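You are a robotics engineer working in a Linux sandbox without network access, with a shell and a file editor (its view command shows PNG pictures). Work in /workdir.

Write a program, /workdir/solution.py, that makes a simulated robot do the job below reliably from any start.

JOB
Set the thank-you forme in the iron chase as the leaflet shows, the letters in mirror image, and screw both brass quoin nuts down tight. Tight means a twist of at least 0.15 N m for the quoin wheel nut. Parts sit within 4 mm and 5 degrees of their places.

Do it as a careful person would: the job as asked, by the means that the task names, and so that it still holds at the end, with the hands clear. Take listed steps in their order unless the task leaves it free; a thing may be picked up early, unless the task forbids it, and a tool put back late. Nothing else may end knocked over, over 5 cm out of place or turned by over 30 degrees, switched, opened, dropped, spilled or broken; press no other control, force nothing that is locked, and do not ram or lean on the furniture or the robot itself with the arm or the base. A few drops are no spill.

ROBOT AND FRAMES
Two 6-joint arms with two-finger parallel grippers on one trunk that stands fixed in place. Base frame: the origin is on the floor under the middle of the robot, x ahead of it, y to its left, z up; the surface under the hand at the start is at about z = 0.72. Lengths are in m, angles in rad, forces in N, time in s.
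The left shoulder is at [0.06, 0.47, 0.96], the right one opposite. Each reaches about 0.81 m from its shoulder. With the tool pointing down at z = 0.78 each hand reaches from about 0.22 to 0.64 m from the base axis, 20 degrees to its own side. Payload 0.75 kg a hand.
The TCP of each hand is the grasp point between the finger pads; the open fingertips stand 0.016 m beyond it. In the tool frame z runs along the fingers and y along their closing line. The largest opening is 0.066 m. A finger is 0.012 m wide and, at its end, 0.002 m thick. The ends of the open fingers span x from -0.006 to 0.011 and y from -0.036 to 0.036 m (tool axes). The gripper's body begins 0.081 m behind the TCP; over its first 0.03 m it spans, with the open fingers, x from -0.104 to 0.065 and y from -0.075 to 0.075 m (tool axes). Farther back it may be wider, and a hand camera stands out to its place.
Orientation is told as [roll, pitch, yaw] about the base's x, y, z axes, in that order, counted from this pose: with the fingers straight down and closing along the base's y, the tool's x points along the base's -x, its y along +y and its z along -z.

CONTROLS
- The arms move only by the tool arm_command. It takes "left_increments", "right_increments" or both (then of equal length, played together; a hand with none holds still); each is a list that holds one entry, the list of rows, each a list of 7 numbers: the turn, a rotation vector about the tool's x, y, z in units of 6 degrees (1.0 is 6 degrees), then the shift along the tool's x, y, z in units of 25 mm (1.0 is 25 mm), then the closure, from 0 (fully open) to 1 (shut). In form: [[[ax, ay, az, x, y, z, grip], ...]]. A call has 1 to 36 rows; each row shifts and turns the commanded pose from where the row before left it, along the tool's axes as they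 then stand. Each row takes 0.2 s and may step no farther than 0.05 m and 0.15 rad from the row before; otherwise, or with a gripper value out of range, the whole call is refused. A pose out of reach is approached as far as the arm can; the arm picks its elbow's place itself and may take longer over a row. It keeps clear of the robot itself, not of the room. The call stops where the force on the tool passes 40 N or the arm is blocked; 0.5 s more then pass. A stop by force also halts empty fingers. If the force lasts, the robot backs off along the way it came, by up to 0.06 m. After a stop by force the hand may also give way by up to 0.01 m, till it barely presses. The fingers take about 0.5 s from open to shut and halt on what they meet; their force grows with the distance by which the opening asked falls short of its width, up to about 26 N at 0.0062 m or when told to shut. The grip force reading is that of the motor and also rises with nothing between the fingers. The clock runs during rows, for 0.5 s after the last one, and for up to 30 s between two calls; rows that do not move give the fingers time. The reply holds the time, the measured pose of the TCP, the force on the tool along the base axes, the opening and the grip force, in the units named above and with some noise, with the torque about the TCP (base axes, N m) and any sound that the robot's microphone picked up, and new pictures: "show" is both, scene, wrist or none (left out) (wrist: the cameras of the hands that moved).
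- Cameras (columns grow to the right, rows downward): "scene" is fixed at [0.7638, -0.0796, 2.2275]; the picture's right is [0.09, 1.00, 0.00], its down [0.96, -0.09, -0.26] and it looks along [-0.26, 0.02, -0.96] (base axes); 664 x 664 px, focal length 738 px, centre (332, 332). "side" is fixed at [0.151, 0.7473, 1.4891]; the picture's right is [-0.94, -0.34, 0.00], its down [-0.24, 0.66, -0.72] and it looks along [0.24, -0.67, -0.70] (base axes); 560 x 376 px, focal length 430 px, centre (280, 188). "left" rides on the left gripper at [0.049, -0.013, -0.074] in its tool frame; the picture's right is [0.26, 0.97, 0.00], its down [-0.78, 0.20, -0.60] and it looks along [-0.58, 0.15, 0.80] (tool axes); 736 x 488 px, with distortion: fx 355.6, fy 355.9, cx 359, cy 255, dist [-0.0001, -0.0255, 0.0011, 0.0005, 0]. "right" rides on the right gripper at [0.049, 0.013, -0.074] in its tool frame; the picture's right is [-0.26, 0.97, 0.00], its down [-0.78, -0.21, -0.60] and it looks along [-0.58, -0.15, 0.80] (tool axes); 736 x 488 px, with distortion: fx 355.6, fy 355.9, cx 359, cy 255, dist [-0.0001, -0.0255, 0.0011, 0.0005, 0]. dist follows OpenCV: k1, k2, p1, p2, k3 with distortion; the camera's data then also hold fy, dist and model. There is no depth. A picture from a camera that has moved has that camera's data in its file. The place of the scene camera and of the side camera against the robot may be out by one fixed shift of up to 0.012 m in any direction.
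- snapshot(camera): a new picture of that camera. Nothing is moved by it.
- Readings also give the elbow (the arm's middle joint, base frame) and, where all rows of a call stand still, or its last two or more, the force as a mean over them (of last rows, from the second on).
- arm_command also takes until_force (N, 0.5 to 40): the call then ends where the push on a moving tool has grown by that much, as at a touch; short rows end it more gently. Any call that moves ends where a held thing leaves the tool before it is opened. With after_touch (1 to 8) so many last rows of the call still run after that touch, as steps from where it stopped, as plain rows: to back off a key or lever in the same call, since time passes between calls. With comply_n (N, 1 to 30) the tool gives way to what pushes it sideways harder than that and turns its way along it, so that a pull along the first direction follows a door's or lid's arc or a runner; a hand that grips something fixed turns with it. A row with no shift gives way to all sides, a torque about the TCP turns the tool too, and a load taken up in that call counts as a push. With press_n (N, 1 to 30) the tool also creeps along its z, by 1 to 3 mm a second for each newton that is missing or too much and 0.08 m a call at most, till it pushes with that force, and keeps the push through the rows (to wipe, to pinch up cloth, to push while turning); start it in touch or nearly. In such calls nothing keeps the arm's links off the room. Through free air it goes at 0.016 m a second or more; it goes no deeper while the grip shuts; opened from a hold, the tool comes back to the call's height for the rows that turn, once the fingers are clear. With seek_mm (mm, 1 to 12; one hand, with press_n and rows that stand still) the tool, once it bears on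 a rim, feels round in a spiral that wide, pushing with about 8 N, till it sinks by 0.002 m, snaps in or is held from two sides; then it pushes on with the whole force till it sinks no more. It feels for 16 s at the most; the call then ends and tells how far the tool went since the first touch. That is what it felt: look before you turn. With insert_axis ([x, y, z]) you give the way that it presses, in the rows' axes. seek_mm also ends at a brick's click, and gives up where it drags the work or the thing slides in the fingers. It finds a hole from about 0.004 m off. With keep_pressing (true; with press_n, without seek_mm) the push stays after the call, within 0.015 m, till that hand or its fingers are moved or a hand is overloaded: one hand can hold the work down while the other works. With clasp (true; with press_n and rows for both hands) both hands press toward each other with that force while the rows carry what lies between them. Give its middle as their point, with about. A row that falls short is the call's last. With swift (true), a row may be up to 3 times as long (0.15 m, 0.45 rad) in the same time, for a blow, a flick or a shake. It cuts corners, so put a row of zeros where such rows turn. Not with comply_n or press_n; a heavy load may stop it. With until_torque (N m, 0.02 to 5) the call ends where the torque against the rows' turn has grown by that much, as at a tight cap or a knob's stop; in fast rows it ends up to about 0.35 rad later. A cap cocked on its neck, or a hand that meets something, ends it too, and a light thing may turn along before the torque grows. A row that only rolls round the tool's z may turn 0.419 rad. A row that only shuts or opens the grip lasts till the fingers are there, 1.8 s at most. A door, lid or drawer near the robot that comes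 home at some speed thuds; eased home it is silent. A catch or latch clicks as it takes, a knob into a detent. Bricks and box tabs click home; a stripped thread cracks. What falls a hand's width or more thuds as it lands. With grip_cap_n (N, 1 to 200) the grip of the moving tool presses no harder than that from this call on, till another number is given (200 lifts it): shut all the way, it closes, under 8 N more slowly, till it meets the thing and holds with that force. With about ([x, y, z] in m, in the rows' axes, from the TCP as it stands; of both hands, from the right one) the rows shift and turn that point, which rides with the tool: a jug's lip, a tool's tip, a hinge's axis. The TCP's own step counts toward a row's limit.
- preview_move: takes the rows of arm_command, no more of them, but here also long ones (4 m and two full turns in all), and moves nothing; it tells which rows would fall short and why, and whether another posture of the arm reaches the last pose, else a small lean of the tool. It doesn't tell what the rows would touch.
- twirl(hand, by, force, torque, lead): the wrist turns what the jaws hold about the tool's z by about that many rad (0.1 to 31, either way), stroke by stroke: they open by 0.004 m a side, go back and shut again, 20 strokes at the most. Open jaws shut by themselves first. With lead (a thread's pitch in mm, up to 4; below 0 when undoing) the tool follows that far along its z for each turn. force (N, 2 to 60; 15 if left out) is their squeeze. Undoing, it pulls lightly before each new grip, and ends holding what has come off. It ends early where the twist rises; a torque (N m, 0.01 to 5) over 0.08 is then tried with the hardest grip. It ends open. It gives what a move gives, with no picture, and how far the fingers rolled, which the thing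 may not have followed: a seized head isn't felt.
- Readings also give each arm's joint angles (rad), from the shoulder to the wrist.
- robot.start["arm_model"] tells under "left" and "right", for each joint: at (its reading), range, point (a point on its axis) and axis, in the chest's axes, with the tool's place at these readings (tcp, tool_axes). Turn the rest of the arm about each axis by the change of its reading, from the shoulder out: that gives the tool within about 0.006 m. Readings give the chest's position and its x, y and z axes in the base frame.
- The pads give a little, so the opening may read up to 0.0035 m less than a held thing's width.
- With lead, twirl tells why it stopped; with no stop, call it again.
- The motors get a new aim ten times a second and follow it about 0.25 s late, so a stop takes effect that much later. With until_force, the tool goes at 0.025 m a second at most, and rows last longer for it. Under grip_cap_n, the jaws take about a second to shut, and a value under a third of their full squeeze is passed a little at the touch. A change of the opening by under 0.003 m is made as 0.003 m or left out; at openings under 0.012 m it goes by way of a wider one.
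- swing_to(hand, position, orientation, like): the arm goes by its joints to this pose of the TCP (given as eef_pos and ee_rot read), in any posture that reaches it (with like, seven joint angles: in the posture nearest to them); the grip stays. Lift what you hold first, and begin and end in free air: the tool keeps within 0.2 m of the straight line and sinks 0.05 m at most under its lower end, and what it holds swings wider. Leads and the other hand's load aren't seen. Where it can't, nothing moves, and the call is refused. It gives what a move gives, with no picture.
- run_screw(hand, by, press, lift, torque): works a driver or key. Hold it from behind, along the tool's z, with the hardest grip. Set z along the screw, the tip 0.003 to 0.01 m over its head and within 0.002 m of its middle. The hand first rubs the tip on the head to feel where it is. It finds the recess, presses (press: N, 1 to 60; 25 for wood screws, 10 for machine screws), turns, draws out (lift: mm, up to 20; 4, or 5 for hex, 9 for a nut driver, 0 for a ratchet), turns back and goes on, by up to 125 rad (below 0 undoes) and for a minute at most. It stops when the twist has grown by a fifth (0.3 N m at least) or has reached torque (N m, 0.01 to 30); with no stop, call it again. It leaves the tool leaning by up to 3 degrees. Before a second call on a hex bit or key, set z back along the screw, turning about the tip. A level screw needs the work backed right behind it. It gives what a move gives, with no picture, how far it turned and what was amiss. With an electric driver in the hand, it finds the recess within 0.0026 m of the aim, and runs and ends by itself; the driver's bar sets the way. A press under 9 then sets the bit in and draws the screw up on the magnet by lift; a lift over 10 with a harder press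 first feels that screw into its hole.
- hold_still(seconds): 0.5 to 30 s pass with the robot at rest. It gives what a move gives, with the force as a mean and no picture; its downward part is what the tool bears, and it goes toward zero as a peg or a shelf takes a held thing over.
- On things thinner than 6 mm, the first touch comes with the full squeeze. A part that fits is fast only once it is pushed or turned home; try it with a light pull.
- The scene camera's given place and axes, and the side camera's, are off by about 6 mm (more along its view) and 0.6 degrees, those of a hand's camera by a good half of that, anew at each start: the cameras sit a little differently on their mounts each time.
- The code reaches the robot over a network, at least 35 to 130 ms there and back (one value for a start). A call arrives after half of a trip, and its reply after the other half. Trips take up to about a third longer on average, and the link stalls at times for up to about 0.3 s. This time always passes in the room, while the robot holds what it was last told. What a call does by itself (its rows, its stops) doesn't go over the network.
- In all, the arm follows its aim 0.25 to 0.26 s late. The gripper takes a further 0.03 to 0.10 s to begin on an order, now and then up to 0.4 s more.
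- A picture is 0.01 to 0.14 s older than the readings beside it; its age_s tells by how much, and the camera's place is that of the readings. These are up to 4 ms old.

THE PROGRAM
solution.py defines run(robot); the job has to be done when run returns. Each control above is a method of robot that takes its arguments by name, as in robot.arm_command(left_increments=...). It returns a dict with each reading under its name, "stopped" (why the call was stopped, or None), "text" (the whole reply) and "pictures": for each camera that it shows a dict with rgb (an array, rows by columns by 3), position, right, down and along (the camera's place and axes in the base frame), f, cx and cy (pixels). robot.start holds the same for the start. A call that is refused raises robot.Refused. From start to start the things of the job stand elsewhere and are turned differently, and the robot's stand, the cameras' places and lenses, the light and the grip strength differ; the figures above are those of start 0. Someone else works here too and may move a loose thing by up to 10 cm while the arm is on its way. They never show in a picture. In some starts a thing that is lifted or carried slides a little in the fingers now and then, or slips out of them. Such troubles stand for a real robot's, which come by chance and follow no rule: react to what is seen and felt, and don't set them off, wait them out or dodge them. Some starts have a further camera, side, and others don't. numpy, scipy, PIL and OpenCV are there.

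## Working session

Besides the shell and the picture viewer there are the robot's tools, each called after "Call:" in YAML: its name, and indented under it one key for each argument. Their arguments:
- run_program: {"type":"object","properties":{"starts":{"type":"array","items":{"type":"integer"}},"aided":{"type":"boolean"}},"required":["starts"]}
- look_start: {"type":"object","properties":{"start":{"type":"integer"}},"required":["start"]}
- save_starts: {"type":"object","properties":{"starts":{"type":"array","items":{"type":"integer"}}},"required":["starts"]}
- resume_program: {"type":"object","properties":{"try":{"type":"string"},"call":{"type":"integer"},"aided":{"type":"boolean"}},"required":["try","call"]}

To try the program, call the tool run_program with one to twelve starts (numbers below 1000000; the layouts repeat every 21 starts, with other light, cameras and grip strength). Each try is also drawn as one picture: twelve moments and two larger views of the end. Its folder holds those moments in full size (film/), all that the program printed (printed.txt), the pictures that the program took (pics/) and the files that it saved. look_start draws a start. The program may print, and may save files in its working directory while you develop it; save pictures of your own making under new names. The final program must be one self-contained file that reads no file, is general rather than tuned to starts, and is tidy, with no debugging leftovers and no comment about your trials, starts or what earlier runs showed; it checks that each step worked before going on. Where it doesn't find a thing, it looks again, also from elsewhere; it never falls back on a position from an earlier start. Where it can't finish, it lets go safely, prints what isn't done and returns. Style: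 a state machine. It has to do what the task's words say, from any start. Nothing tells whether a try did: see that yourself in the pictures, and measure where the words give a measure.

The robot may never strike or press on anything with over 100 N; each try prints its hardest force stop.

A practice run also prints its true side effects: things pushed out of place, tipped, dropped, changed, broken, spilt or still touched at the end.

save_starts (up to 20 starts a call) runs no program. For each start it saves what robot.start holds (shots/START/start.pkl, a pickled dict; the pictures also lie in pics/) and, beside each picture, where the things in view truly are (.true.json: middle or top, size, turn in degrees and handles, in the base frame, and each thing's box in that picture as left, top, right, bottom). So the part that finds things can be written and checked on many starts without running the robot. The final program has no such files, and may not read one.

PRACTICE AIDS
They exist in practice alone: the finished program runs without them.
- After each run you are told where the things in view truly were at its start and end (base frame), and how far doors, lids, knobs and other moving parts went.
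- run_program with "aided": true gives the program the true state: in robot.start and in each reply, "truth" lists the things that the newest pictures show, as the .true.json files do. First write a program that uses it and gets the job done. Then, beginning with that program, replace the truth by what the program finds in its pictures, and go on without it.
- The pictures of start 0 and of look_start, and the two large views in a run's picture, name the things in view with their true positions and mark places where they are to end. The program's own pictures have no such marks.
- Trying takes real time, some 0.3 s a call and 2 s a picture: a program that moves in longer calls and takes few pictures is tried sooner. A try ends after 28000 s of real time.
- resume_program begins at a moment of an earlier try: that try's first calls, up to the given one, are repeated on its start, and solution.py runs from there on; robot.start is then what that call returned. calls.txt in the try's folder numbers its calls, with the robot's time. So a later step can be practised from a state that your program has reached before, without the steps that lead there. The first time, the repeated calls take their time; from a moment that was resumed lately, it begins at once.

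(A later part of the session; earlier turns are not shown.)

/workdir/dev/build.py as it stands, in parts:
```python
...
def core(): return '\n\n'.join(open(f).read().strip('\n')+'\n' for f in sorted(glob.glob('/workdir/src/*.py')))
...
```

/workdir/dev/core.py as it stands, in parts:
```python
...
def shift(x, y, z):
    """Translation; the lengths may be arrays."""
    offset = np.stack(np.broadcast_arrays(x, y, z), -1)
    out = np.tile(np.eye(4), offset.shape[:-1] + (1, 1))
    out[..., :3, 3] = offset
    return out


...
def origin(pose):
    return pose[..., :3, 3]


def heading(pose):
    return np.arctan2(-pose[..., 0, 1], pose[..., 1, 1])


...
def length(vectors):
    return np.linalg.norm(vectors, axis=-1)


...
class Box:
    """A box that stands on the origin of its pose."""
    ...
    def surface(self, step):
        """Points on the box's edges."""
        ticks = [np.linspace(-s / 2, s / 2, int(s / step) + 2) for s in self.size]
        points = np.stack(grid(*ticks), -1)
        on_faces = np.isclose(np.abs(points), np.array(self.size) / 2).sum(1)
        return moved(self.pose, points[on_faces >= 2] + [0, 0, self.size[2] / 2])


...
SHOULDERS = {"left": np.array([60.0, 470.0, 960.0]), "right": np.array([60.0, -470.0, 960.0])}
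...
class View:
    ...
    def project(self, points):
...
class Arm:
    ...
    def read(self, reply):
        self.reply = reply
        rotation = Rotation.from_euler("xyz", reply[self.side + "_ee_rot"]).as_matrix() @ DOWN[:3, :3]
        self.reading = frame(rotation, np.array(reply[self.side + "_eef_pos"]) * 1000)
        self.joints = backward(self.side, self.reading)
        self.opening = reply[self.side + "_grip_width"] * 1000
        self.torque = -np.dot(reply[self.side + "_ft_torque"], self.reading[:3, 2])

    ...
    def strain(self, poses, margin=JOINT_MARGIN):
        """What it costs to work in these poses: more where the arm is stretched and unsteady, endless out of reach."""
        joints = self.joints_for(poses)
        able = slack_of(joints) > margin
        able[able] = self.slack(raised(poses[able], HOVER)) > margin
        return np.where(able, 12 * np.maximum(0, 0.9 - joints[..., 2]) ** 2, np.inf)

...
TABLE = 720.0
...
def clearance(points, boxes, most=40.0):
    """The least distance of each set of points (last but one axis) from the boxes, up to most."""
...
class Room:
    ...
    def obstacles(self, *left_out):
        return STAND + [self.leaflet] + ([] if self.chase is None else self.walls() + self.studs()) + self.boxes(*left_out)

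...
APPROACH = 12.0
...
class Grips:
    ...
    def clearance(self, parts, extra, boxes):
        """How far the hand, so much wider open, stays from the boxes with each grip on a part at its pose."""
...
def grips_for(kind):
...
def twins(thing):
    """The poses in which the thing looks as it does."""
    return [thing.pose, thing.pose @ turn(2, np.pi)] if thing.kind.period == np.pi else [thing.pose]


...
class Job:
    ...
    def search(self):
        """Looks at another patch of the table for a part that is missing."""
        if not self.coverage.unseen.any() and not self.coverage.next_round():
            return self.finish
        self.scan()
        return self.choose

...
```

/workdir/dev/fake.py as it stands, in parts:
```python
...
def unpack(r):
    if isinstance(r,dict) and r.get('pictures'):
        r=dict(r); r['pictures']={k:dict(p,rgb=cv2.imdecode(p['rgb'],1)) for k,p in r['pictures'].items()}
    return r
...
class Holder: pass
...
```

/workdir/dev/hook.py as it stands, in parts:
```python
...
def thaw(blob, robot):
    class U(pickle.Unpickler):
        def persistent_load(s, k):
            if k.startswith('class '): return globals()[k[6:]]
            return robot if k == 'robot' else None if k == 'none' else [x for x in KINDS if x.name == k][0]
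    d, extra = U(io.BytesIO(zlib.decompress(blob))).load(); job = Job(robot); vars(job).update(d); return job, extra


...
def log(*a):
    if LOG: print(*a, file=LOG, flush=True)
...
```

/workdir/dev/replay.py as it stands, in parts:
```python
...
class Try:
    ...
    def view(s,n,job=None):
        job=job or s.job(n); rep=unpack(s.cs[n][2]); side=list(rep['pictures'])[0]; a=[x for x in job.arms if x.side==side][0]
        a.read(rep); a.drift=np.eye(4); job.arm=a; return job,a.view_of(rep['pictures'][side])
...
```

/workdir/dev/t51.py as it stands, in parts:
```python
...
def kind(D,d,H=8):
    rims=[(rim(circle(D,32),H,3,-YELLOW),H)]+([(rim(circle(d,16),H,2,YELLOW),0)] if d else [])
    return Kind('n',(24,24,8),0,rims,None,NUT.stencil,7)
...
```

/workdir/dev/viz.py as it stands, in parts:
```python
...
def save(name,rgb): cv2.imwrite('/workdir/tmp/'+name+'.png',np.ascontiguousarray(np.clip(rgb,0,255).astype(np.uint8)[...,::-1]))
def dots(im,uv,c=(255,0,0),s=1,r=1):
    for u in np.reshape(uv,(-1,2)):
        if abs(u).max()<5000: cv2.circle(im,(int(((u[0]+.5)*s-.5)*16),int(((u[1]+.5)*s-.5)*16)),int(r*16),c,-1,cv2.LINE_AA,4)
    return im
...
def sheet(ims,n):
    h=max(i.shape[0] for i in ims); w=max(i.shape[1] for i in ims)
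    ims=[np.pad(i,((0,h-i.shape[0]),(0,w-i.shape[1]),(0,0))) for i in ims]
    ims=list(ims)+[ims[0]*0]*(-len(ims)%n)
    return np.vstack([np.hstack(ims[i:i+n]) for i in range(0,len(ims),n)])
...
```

View /workdir/tmp/a.png

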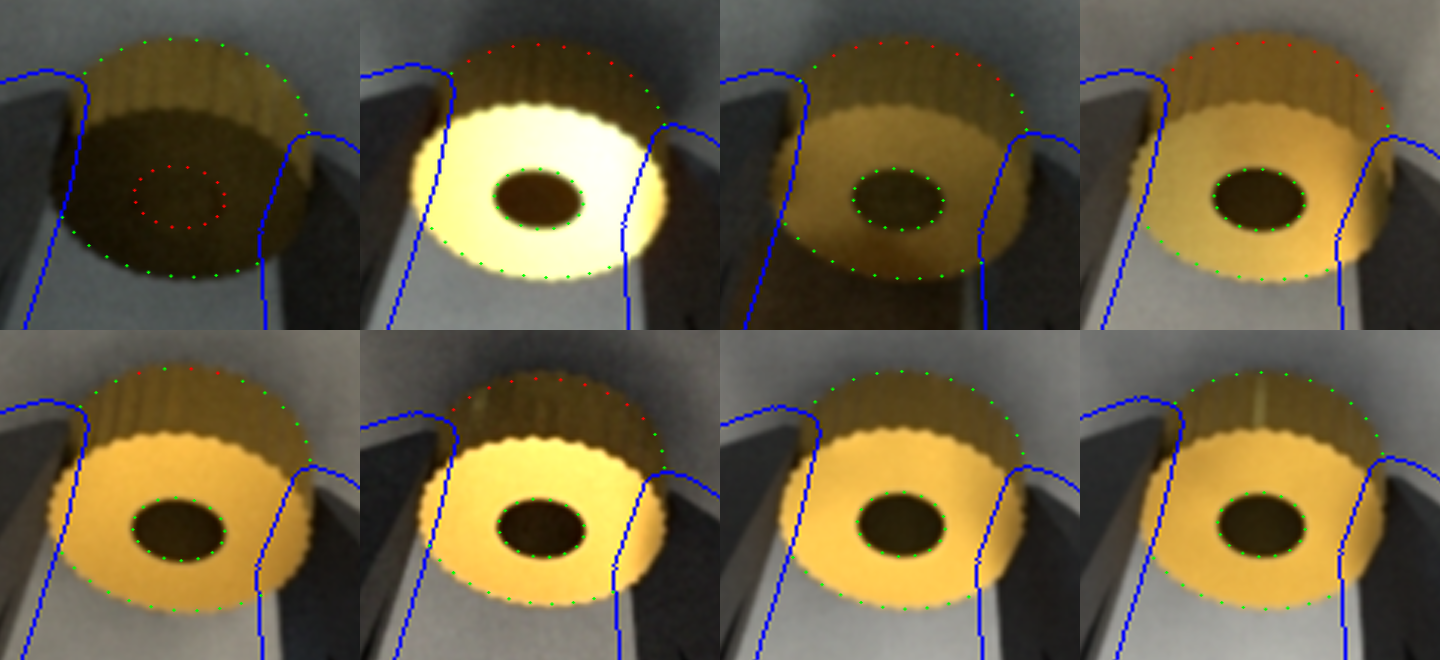

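```bash
cd /workdir/dev; export OMP_NUM_THREADS=1 OPENBLAS_NUM_THREADS=1; cat >> replay.py <<'E'
def state(T,n,name=None):
    x=[x for x in T.states if x[0]==n and name in (None,x[1])][0]
    r=Holder(); r.start=unpack(T.cs[0][2]); r.Refused=Exception; return core.thaw(x[2],r)[0]
E
cat > t41.py <<'E'
from replay import *
from core import *
import re
for run in sys.argv[1:]:
    T=Try(run); n=int(re.search(r'!! #(\d+) grasp: no way',open(f'/workdir/runs/{run}/log.txt').read()).group(1)); j=state(T,n,'grasp')
    print(run,n,[(t.kind.name[:5],origin(t.pose)[:2].round().tolist(),round(np.degrees(heading(t.pose))),round(t.score,2),'*'*(t is j.thing)) for t in j.room.loose])
    g=grips_for(j.thing.kind)
    for a in j.arms:
        for p in twins(j.thing):
            s=a.strain(p@g.poses); c=g.clearance(p,APPROACH,j.room.obstacles(j.thing)); print(a.side,round(length((origin(j.thing.pose)-SHOULDERS[a.side])[:2])),np.isfinite(s).sum(),(c>0.5).sum(),(np.isfinite(s)&(c>.5)).sum())
    print('leaflet',origin(j.room.leaflet.pose),np.degrees(heading(j.room.leaflet.pose)))
E
python t41.py 017_start4 017_start8; grep -n 'heart' ../runs/017_start8/log.txt | grep -v ' t[0-9]* cpu.* \(choose\|search\)' | tail -32 | cut -c1-100
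```

```text
017_start4 841 [('quoin', [712.0, -266.0], -69, np.float64(1.0), '*'), ('quoin', [309.0, -413.0], 15, np.float64(0.42), ''), ('nut', [375.0, 127.0], 0, np.float64(0.68), ''), ('nut', [464.0, 188.0], 0, np.float64(0.51), ''), ('E', [396.0, 307.0], -2, np.float64(0.59), ''), ('L', [548.0, 115.0], 2, np.float64(0.58), '')]
left 983 0 26 0
left 983 0 26 0
right 683 0 26 0
right 683 0 26 0
leaflet [767.6  94.5 664.3] 4.583662361046587
017_start8 1538 [('heart', [193.0, 254.0], 131, np.float64(0.92), '*'), ('quoin', [517.0, -277.0], 72, np.float64(1.0), ''), ('quoin', [605.0, -308.0], -82, np.float64(0.96), ''), ('wide ', [283.0, -187.0], 176, np.float64(0.42), ''), ('nut', [551.0, 383.0], 0, np.float64(0.77), ''), ('L', [546.0, 169.0], 3, np.float64(0.76), ''), ('E', [393.0, 361.0], -2, np.float64(0.74), ''), ('narro', [394.0, -431.0], 176, np.float64(0.62), ''), ('nut', [535.0, 528.0], 0, np.float64(0.75), ''), ('L', [439.0, 48.0], -88, np.float64(0.45), ''), ('L', [436.0, -13.0], -87, np.float64(0.39), '')]
left 253 72 0 0
right 737 0 0 0
leaflet [826.1 108.9 664.3] -2.8647889756541165
443:#559 t1217 cpu154 nudge heart
445:   #561 near heart sh 1.00 n 40 moved [10.7 -0.8 -0.1 -0.  -0.   0.3] doubt [0.1 0.1 0.2]  true-
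446:   #561 near heart sh 1.00 n 40 moved [ 0.2 -0.8 -0.1 -0.  -0.   0.3] doubt [0.1 0.1 0.2]  true-
452:#567 t1234 cpu155 nudge heart
454:   #569 near heart sh 1.00 n 40 moved [-1.3  2.7 -0.1  0.   0.  -0.7] doubt [0.1 0.1 0.2]  true-
455:   #569 near heart sh 1.00 n 40 moved [-1.3 -0.2 -0.1  0.   0.  -0.7] doubt [0.1 0.1 0.2]  true-
456:#569 t1236 cpu155 next_slot heart
583:#704 t1517 cpu179 inspect heart
586:!! #711 inspect: the heart is not where it was
587:#711 t1531 cpu182 recover heart
613:#738 t1598 cpu211 inspect heart
616:!! #744 inspect: the heart is not where it was
617:#744 t1608 cpu213 recover heart
619:#747 t1612 cpu213 review heart
637:   #751 near heart sh 0.97 n 32 moved [-0.2  0.4 -0.  -0.  -0.   1.2] doubt [0.2 0.2 0.2]  true-
638:   #751 near heart sh 0.97 n 32 moved [-1.2  0.1 -0.  -0.  -0.   0.3] doubt [0.2 0.2 0.2]  true-
857:#972 t2179 cpu395 inspect heart
860:!! #979 inspect: the heart is not where it was
861:#979 t2197 cpu400 recover heart
1061:#1194 t2731 cpu581 inspect heart
1064:!! #1200 inspect: the heart is not where it was
1065:#1200 t2742 cpu584 recover heart
1376:#1532 t3590 cpu840 inspect heart
1379:#1538 t3600 cpu843 grasp heart
1381:#1538 t3600 cpu845 recover heart
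1383:#1541 t3607 cpu845 inspect heart
1386:!! #1547 inspect: the heart is not where it was
1387:#1547 t3614 cpu848 recover heart
1596:#1768 t4180 cpu1035 inspect heart
1599:!! #1775 inspect: the heart is not where it was
1600:#1775 t4200 cpu1041 recover heart
1602:#1778 t4206 cpu1041 finish heart
```

```bash
cd /workdir/dev; export OMP_NUM_THREADS=1 OPENBLAS_NUM_THREADS=1; cat > t52.py <<'E'
from replay import *
from core import *
T=Try('017_start8'); ims=[]
ns=[i for i in list(range(704,712))+list(range(1532,1539)) if T.cs[i][2].get('pictures')]; print(ns)
for n in ns[:4]:
    job,v=T.view(n); im=viz.pic(v,1,1.2); viz.dots(im,v.project(Box(shift(-20,250,TABLE),(400,300,82)).surface(10)),(255,0,0),1,1); ims.append(im)
viz.save('a',viz.sheet(ims,2))
E
python t52.py
```

```text
[704, 708, 711, 1532, 1535, 1538]
```

View /workdir/tmp/a.png

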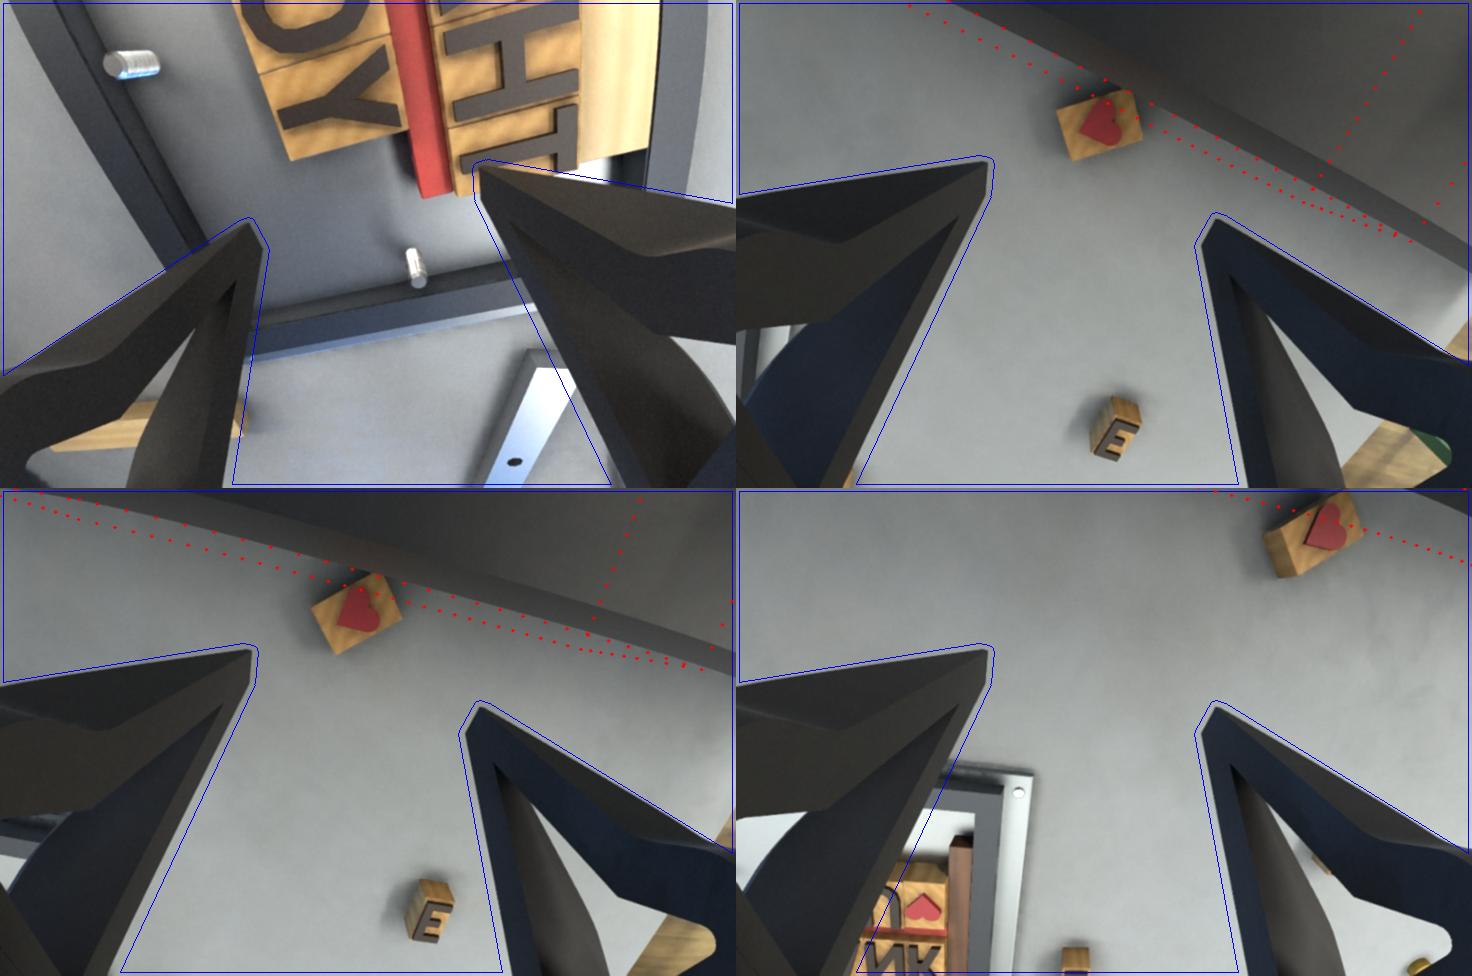

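```bash
cd /workdir; ls; ls dev src; wc -l src/*.py dev/*.py
```

```text
dev
pics
runs
shots
solution.py
src
start0
tmp
dev:
arm0.py
base0.py
build.py
common.py
core.py
e50.py
ed.py
exp1.py
fake.py
hook.py
kin.py
lg.py
mock.py
opt.py
replay.py
resume.py
sfm.py
t1.py
t10.py
t11.py
t12.py
t13.py
t14.py
t15.py
t16.py
t17.py
t18.py
t19.py
t2.py
t20.py
t21.py
t22.py
t23.py
t24.py
t25.py
t26.py
t27.py
t28.py
t29.py
t3.py
t30.py
t31.py
t32.py
t33.py
t34.py
t35.py
t36.py
t37.py
t4.py
t40.py
t41.py
t42.py
t43.py
t44.py
t45.py
t46.py
t47.py
t48.py
t49.py
t5.py
t50.py
t51.py
t52.py
t6.py
t7.py
t8.py
t9.py
viz.py
x1.py
x2.py
x3.py

src:
00_head.py
10_geometry.py
20_kinematics.py
30_sight.py
40_arm.py
50_chase.py
60_parts.py
62_tracking.py
65_leaflet.py
70_room.py
75_forme.py
80_plans.py
85_survey.py
90_job.py
    15 src/00_head.py
   101 src/10_geometry.py
    76 src/20_kinematics.py
   216 src/30_sight.py
   252 src/40_arm.py
   117 src/50_chase.py
   213 src/60_parts.py
    32 src/62_tracking.py
    26 src/65_leaflet.py
   113 src/70_room.py
    31 src/75_forme.py
   243 src/80_plans.py
    43 src/85_survey.py
   454 src/90_job.py
    27 dev/arm0.py
    28 dev/base0.py
     9 dev/build.py
    28 dev/common.py
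  1958 dev/core.py
   171 dev/e50.py
     7 dev/ed.py
    34 dev/exp1.py
    84 dev/fake.py
   114 dev/hook.py
    29 dev/kin.py
    19 dev/lg.py
   105 dev/mock.py
    27 dev/opt.py
    30 dev/replay.py
     7 dev/resume.py
    69 dev/sfm.py
     8 dev/t1.py
     4 dev/t10.py
    21 dev/t11.py
    20 dev/t12.py
    46 dev/t13.py
    16 dev/t14.py
    24 dev/t15.py
    10 dev/t16.py
    10 dev/t17.py
    24 dev/t18.py
    13 dev/t19.py
    37 dev/t2.py
    35 dev/t20.py
    31 dev/t21.py
     9 dev/t22.py
    17 dev/t23.py
    12 dev/t24.py
     7 dev/t25.py
    22 dev/t26.py
    23 dev/t27.py
     8 dev/t28.py
    14 dev/t29.py
    64 dev/t3.py
    30 dev/t30.py
    37 dev/t31.py
    10 dev/t32.py
     8 dev/t33.py
    10 dev/t34.py
    15 dev/t35.py
    13 dev/t36.py
     6 dev/t37.py
    22 dev/t4.py
    10 dev/t40.py
    11 dev/t41.py
    21 dev/t42.py
    12 dev/t43.py
    12 dev/t44.py
    13 dev/t45.py
    13 dev/t46.py
    15 dev/t47.py
    16 dev/t48.py
    15 dev/t49.py
    13 dev/t5.py
    32 dev/t50.py
    23 dev/t51.py
     7 dev/t52.py
    28 dev/t6.py
    19 dev/t7.py
    19 dev/t8.py
    55 dev/t9.py
    30 dev/viz.py
    24 dev/x1.py
    28 dev/x2.py
    25 dev/x3.py
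  5745 total
```

```bash
cd /workdir/src; cat 00_head.py 10_geometry.py 20_kinematics.py 30_sight.py
```

```text
"""Sets the thank-you forme in the chase and screws both quoin nuts down.

Lengths are in mm, angles in rad, poses are 4 x 4 matrices in the base frame.
A part's frame lies in the middle of its underside, with x along its length.
The chase's frame lies in the middle of its bed, x away from the robot.
"""
import itertools
from contextlib import suppress
from dataclasses import dataclass, replace

import cv2
import numpy as np
from scipy import ndimage
from scipy.optimize import least_squares
from scipy.spatial.transform import Rotation
# ---------------------------------------------------------------- geometry

def turn(axis, angle):
    """Rotation about axis 0, 1 or 2; the angle may be an array."""
    angle = np.asarray(angle, float)
    out = np.tile(np.eye(4), angle.shape + (1, 1))
    i, j = (axis + 1) % 3, (axis + 2) % 3
    out[..., i, i] = out[..., j, j] = np.cos(angle)
    out[..., j, i] = np.sin(angle)
    out[..., i, j] = -np.sin(angle)
    return out


def shift(x, y, z):
    """Translation; the lengths may be arrays."""
    offset = np.stack(np.broadcast_arrays(x, y, z), -1)
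    out = np.tile(np.eye(4), offset.shape[:-1] + (1, 1))
    out[..., :3, 3] = offset
    return out


def level(x, y, z, yaw):
    return shift(x, y, z) @ turn(2, yaw)


def frame(rotation, position):
    out = np.eye(4)
    out[:3, :3], out[:3, 3] = rotation, position
    return out


def twist(vector):
    """Pose from a translation and a rotation vector."""
    return frame(Rotation.from_rotvec(vector[3:]).as_matrix(), vector[:3])


def untwist(pose):
    return np.r_[pose[:3, 3], Rotation.from_matrix(pose[:3, :3]).as_rotvec()]


def inverse(pose):
    return np.linalg.inv(pose)


def moved(pose, points):
    return points @ np.swapaxes(pose[..., :3, :3], -1, -2) + pose[..., None, :3, 3]


def origin(pose):
    return pose[..., :3, 3]


def heading(pose):
    return np.arctan2(-pose[..., 0, 1], pose[..., 1, 1])


def wrap(angle, period=2 * np.pi):
    return (angle + period / 2) % period - period / 2


def length(vectors):
    return np.linalg.norm(vectors, axis=-1)


def grid(*axes):
    """All combinations of the axes' values, one array for each axis."""
    return [a.ravel() for a in np.meshgrid(*axes, indexing="ij")]


def span(reach, step):
    """Values from -reach to reach that include zero."""
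    return np.arange(-round(reach / step), round(reach / step) + 1) * float(step)


@dataclass
class Box:
    """A box that stands on the origin of its pose."""
    pose: np.ndarray
    size: tuple

    def local(self, points):
        return moved(inverse(self.pose), points) - [0, 0, self.size[2] / 2]

    def distance(self, points):
        beyond = np.abs(self.local(points)) - np.array(self.size) / 2
        return length(np.maximum(beyond, 0)) + np.minimum(beyond.max(-1), 0)

    def crossed(self, eye, points):
        """Where the lines from the eye to the points enter the box: 0 at the eye, 1 at the point."""
        start = self.local(eye[None])
        way = self.local(points) - start + 1e-9
        half = np.sign(way) * self.size / 2
        enter, leave = ((-half - start) / way).max(-1), ((half - start) / way).min(-1)
        return np.where((enter < leave) & (leave > 0), enter, np.inf)

    def surface(self, step):
        """Points on the box's edges."""
        ticks = [np.linspace(-s / 2, s / 2, int(s / step) + 2) for s in self.size]
        points = np.stack(grid(*ticks), -1)
        on_faces = np.isclose(np.abs(points), np.array(self.size) / 2).sum(1)
        return moved(self.pose, points[on_faces >= 2] + [0, 0, self.size[2] / 2])
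# -------------------------------------------------------------- kinematics

SHOULDERS = {"left": np.array([60.0, 470.0, 960.0]), "right": np.array([60.0, -470.0, 960.0])}
UPPER_ARM = (59.55, 300.0)
FOREARM = 300.0
HAND = 199.7
JOINT_LOW = np.array([-3.054, -1.815, 0.38, -3.054, 0.2, -3.054])
JOINT_HIGH = np.array([3.054, 1.2217, 3.106, 3.054, 2.199, 3.054])
DOWN = turn(1, np.pi)
FULL_OPENING = 66.0
TIP = np.array([3.2, 0.0, 16.25])


def forward(side, joints):
    """Pose of the tool for the joint angles."""
    q = np.moveaxis(np.asarray(joints), -1, 0)
    return (shift(*SHOULDERS[side]) @ turn(2, q[0]) @ turn(1, q[1]) @ shift(UPPER_ARM[0], 0, UPPER_ARM[1])
            @ turn(1, q[2] - np.pi / 2) @ shift(FOREARM, 0, 0) @ turn(0, q[3]) @ turn(1, q[4])
            @ turn(0, q[5]) @ shift(HAND, 0, 0) @ turn(1, np.pi / 2))


def wrist_of(side, pose):
    return origin(pose) - HAND * pose[..., :3, 2] - SHOULDERS[side]


def backward(side, pose):
    """Joint angles for a tool pose, elbow up; out of reach, the elbow comes out straight."""
    wrist = wrist_of(side, pose)
    upper, crook, far = np.hypot(*UPPER_ARM), np.arctan2(*UPPER_ARM), length(wrist)
    waist = np.arctan2(wrist[..., 1], wrist[..., 0])
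    shoulder = (np.arccos(wrist[..., 2] / far) - crook
                - np.arccos(np.clip((upper ** 2 + far ** 2 - FOREARM ** 2) / (2 * upper * far), -1, 1)))
    elbow = np.pi + crook - np.arccos(np.clip((upper ** 2 + FOREARM ** 2 - far ** 2) / (2 * upper * FOREARM), -1, 1))
    rest = turn(1, np.pi / 2 - shoulder - elbow) @ turn(2, -waist) @ pose @ turn(1, -np.pi / 2)
    return np.stack([waist, shoulder, elbow, np.arctan2(rest[..., 1, 0], -rest[..., 2, 0]),
                     np.arccos(np.clip(rest[..., 0, 0], -1, 1)), np.arctan2(rest[..., 0, 1], rest[..., 0, 2])], -1)


def slack_of(joints):
    """How far the joints stay from their limits."""
    return np.minimum(joints - JOINT_LOW, JOINT_HIGH - joints).min(-1)


def hand_pose(x, y, z, yaw, lean=0.0, roll=0.0):
    """Tool pose with the fingertips at a point, pointing down but for a lean towards yaw and a roll about it."""
    return level(x, y, z, yaw) @ turn(1, -np.asarray(lean)) @ turn(0, roll) @ DOWN @ shift(*-TIP)


def tip_of(pose):
    return origin(pose @ shift(*TIP))


def raised(pose, height):
    return shift(0, 0, height) @ pose


def sweep(side, start, end, steps, bulge=0.0):
    """Poses from start to end with the wrist on an arc about the shoulder and the hand turning about the vertical."""
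    keys = []
    for pose in (start, end):
        wrist = wrist_of(side, pose)
        waist = np.arctan2(wrist[1], wrist[0])
        roll, pitch, yaw = Rotation.from_matrix((pose @ DOWN)[:3, :3]).as_euler("xyz")
        keys.append(np.array([waist, length(wrist[:2]), tip_of(pose)[2], wrap(yaw - waist), pitch, roll]))
    waist, radius, height, yaw, pitch, roll = (keys[0] + np.outer(steps, keys[1] - keys[0])).T
    x, y, _ = SHOULDERS[side]
    radius += bulge * np.sin(np.pi * steps)
    poses = (level(x + radius * np.cos(waist), y + radius * np.sin(waist), 0, waist + yaw)
             @ turn(1, pitch) @ turn(0, roll) @ DOWN @ shift(0, 0, HAND))
    return raised(poses, height - tip_of(poses)[:, 2])


def straight(start, end, steps):
    """Poses from start to end with the tool on a straight line."""
    change = untwist(inverse(start) @ end)
    return np.array([start @ twist(change * step) for step in steps])
# ------------------------------------------------------------------- sight

BRIGHT = np.array([1.0, 1.0, 1.0]) / 3
YELLOW = np.array([0.0, 1.0, -1.0])
RED = np.array([1.0, -1.25, 0.25])
GREEN = np.array([0.0, 1.3, -0.5])


@dataclass
class Outline:
    """Points on edges; across each edge, going outward, the colour rises along contrast."""
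    points: np.ndarray
    along: np.ndarray
    outward: np.ndarray
    contrast: np.ndarray
    either_way: np.ndarray

    def __getitem__(self, keep):
        return Outline(*(field[keep] for field in vars(self).values()))

    def __add__(self, other):
        return Outline(*(np.concatenate(pair) for pair in zip(vars(self).values(), vars(other).values())))

    def placed(self, pose):
        rotation = pose[:3, :3].T
        return Outline(moved(pose, self.points), self.along @ rotation, self.outward @ rotation,
                       self.contrast, self.either_way)

    def faces(self, eye):
        return ((eye - self.points) * self.outward).sum(1) > 0

    def silhouette(self, eye, depth):
        """The outline of a prism with this top rim: its foot where the wall is in view."""
        return Outline(self.points - np.outer(self.faces(eye), [0, 0, depth]), self.along, self.outward,
                       self.contrast, self.either_way)


def rim(corners, z, step, contrast, either_way=False):
    """Outline of a level polygon, counter-clockwise about its inside."""
    corners = np.c_[corners, np.full(len(corners), z)]
    corners = corners[length(corners - np.roll(corners, 1, 0)) > 0]
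    points, along = [], []
    for start, end in zip(corners, np.roll(corners, -1, 0)):
        count = max(1, round(length(end - start) / step))
        points.append(start + np.outer((np.arange(count) + 0.5) / count, end - start))
        along.append(np.tile((end - start) / length(end - start), (count, 1)))
    points, along = np.concatenate(points), np.concatenate(along)
    return Outline(points, along, np.cross(along, [0, 0, 1]), np.tile(contrast, (len(points), 1)),
                   np.full(len(points), either_way))


def rectangle(long, wide):
    return np.array([[1, 1], [-1, 1], [-1, -1], [1, -1]]) * [long / 2, wide / 2]


def circle(diameter, count):
    angles = np.arange(count) * 2 * np.pi / count
    return np.c_[np.cos(angles), np.sin(angles)] * diameter / 2 / np.cos(np.pi / count)


class View:
    """A picture and the pose of its camera (right, down, along)."""

    def __init__(self, picture, pose=None):
        axes = np.array([picture["right"], picture["down"], picture["along"]]).T
        self.pose = frame(axes, np.array(picture["position"]) * 1000) if pose is None else pose
        self.rgb = cv2.GaussianBlur(picture["rgb"].astype(np.float32), (0, 0), 0.7)
        self.focal = np.array([picture["f"], picture.get("fy", picture["f"])])
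        self.centre = np.array([picture["cx"], picture["cy"]])
        self.distortion = picture.get("dist", np.zeros(5))
        self.free = np.zeros(self.rgb.shape[:2], np.uint8)
        self.free[3:-3, 3:-3] = 1

    @property
    def eye(self):
        return origin(self.pose)

    def project(self, points):
        local = (points - self.eye) @ self.pose[:3, :3]
        x, y = (local[..., i] / np.maximum(local[..., 2], 1.0) for i in (0, 1))
        k1, k2, p1, p2, k3 = self.distortion
        r2 = np.minimum(x * x + y * y, 2.0)
        gain = 1 + r2 * (k1 + r2 * (k2 + r2 * k3))
        bent = [x * gain + 2 * p1 * x * y + p2 * (r2 + 2 * x * x), y * gain + p1 * (r2 + 2 * y * y) + 2 * p2 * x * y]
        return np.clip(np.stack(bent, -1) * self.focal + self.centre, -9000, 9000)

    def rays(self, pixels):
        """Unit vectors through these pixels, in the camera's own frame."""
        plain = ((pixels - self.centre) / self.focal).reshape(-1, 1, 2)
        plain = cv2.undistortPoints(plain.astype(float), np.eye(3), np.array(self.distortion, float)).reshape(-1, 2)
        rays = np.c_[plain, np.ones(len(plain))]
        return (rays / length(rays)[:, None]).reshape(pixels.shape[:-1] + (3,))

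    def on_level(self, pixels, z):
        """The points at height z that show at these pixels."""
        rays = self.rays(pixels) @ self.pose[:3, :3].T
        return self.eye + rays * ((z - self.eye[2]) / np.minimum(rays[..., 2], -1e-3))[..., None]

    def segments(self):
        """The ends of the long straight edges in the picture."""
        grey = np.clip(20 * np.sqrt(self.rgb @ BRIGHT), 0, 255).astype(np.uint8)
        lines = cv2.createLineSegmentDetector().detect(grey)[0]
        ends = np.zeros((0, 2, 2)) if lines is None else lines.reshape(-1, 2, 2).astype(float)
        return ends[(length(ends[:, 0] - ends[:, 1]) > 30) & (self.sample(self.free, ends.mean(1)) > 0)]

    def hide(self, points, margin):
        """Blinds the view to the hull of these points."""
        hull = cv2.convexHull(np.round(self.project(points)).astype(np.int32))
        cv2.fillConvexPoly(self.free, hull, 0)
        cv2.polylines(self.free, [hull], True, 0, 2 * margin + 1)

    @staticmethod
    def sample(image, pixels):
        flat = pixels.reshape(-1, 2).astype(np.float32)
        rows = np.resize(flat, (len(flat) // 1024 + 1, 1024, 2))
        values = cv2.remap(image, rows, None, cv2.INTER_LINEAR).reshape((-1,) + image.shape[2:])
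        return values[:len(flat)].reshape(pixels.shape[:-1] + image.shape[2:])

    def colours(self, points):
        return self.sample(self.rgb, self.project(points))

    def sees(self, points, blockers=()):
        seen = self.sample(self.free, self.project(points)) > 0
        for box in blockers:
            seen &= box.crossed(self.eye, points) > 0.985
        return seen

    def normals(self, outline):
        """Where an outline lies in the picture, with its direction and its outward normal there."""
        pixels = self.project(outline.points)
        along = self.project(outline.points + 0.1 * outline.along) - pixels
        along /= length(along)[:, None] + 1e-12
        normal = along[:, ::-1] * [1, -1]
        outward = self.project(outline.points + 0.1 * outline.outward) - pixels
        return pixels, along, normal * np.sign((outward * normal).sum(1))[:, None]

    def edges(self, outline, reach):
        """For each point the strongest edge within reach (px): its pixel, its normal and whether it is clear."""
        pixels, along, normal = self.normals(outline)
        across = np.arange(-reach - 1, reach + 2)
        strips = (pixels[:, None, None] + across[:, None, None] * normal[:, None, None]
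                  + np.arange(-2, 3)[:, None] * along[:, None, None])
        profile = (self.sample(self.rgb, strips).mean(2) * outline.contrast[:, None]).sum(2)
        slope = profile[:, 2:] - profile[:, :-2]
        slope = np.where(outline.either_way[:, None], np.abs(slope), slope)
        slope *= self.sample(self.free, strips[:, 1:-1, 2])
        before, middle, after = slope[:, :-2], slope[:, 1:-1], slope[:, 2:]
        peaks = np.where((middle >= before) & (middle > after), middle, 0)
        best = (np.sqrt(np.maximum(peaks, 0)) * (1 - 0.5 * (across[2:-2] / reach) ** 2)).argmax(1)
        before, middle, after, peak = (a[np.arange(len(best)), best] for a in (before, middle, after, peaks))
        offset = across[2:-2][best] + np.clip(0.5 * (after - before) / (2 * middle - before - after + 1e-6), -1, 1)
        return pixels + offset[:, None] * normal, normal, peak > 2.5


@dataclass
class Fit:
    """Share tells how much of the outline lies on edges; least_share the same for its worse direction, x or y."""
    values: np.ndarray
    doubt: np.ndarray
    matched: int
    share: float
    least_share: float
    pose: np.ndarray


def visible_outline(view, shape, pose, blockers=()):
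    outline = shape(moved(inverse(pose), view.eye[None])[0])
    return outline[view.sees(moved(pose, outline.points), blockers)]


def fit(views, shape, poses_of, spread, reaches, start=None, blockers=()):
    """Finds the values for which the shape, at poses_of(values) in the views, lies on their edges.

    The values are taken to lie about spread from zero. Edges are sought within each of the reaches (px) in turn.
    """
    spread = np.maximum(spread, 1e-6)
    values = np.zeros(len(spread)) if start is None else start
    prior = np.diag(1 / spread ** 2)

    def misses(trial):
        return np.concatenate([((view.project(moved(pose, points)) - pixels) * normal).sum(1)
                               for pose, (view, points, pixels, normal) in zip(poses_of(trial), matches)])

    for reach in reaches:
        matches, facings, clears = [], [], []
        for view, pose in zip(views, poses_of(values)):
            outline = visible_outline(view, shape, pose, blockers)
            pixels, normal, clear = view.edges(outline.placed(pose), reach)
            matches.append((view, outline.points[clear], pixels[clear], normal[clear]))
            facings.append(outline.outward[:, :2] ** 2)
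            clears.append(clear)
        errors = misses(values)
        slopes = np.array([(misses(values + nudge) - errors) / nudge.sum() for nudge in np.diag(spread / 1000)]).T
        for scale in (reach, reach / 1.5, reach / 2, reach / 3):
            weighted = slopes.T / (1 + (errors / scale) ** 2) ** 2
            information = weighted @ slopes + prior
            step = -np.linalg.solve(information, weighted @ errors + prior @ values)
            values, errors = values + step, errors + slopes @ step
    hits, facings = np.concatenate(clears), np.concatenate(facings)
    hits[hits] = np.abs(errors) < reaches[-1] / 3
    return Fit(values, np.sqrt(np.diag(np.linalg.inv(information))), int(hits.sum()), hits.sum() / max(len(hits), 1),
               ((hits @ facings + 0.5) / (facings.sum(0) + 1)).min(), poses_of(values)[0])


def fit_pose(views, shape, guess, spread, reaches=(8, 5, 3, 3), blockers=()):
    """Fits a pose that lies within about spread of the guess, along and about the guess's own axes."""
    return fit(views, shape, lambda values: [guess @ twist(values)] * len(views), np.array(spread, float), reaches,
               blockers=blockers)


def edge_scores(view, outline, poses, aside):
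    """How well an outline meets edges in the view at each of the poses, by the colours so far to its sides."""
    outside, inside = (view.project(moved(poses, outline.points + way * outline.outward)) for way in (aside, -aside))
    rise = ((view.sample(view.rgb, outside) - view.sample(view.rgb, inside)) * outline.contrast).sum(-1)
    rise = np.where(outline.either_way, np.abs(rise), rise)
    return (np.tanh(rise / 20) * view.sample(view.free, outside) * view.sample(view.free, inside)).mean(-1)
```

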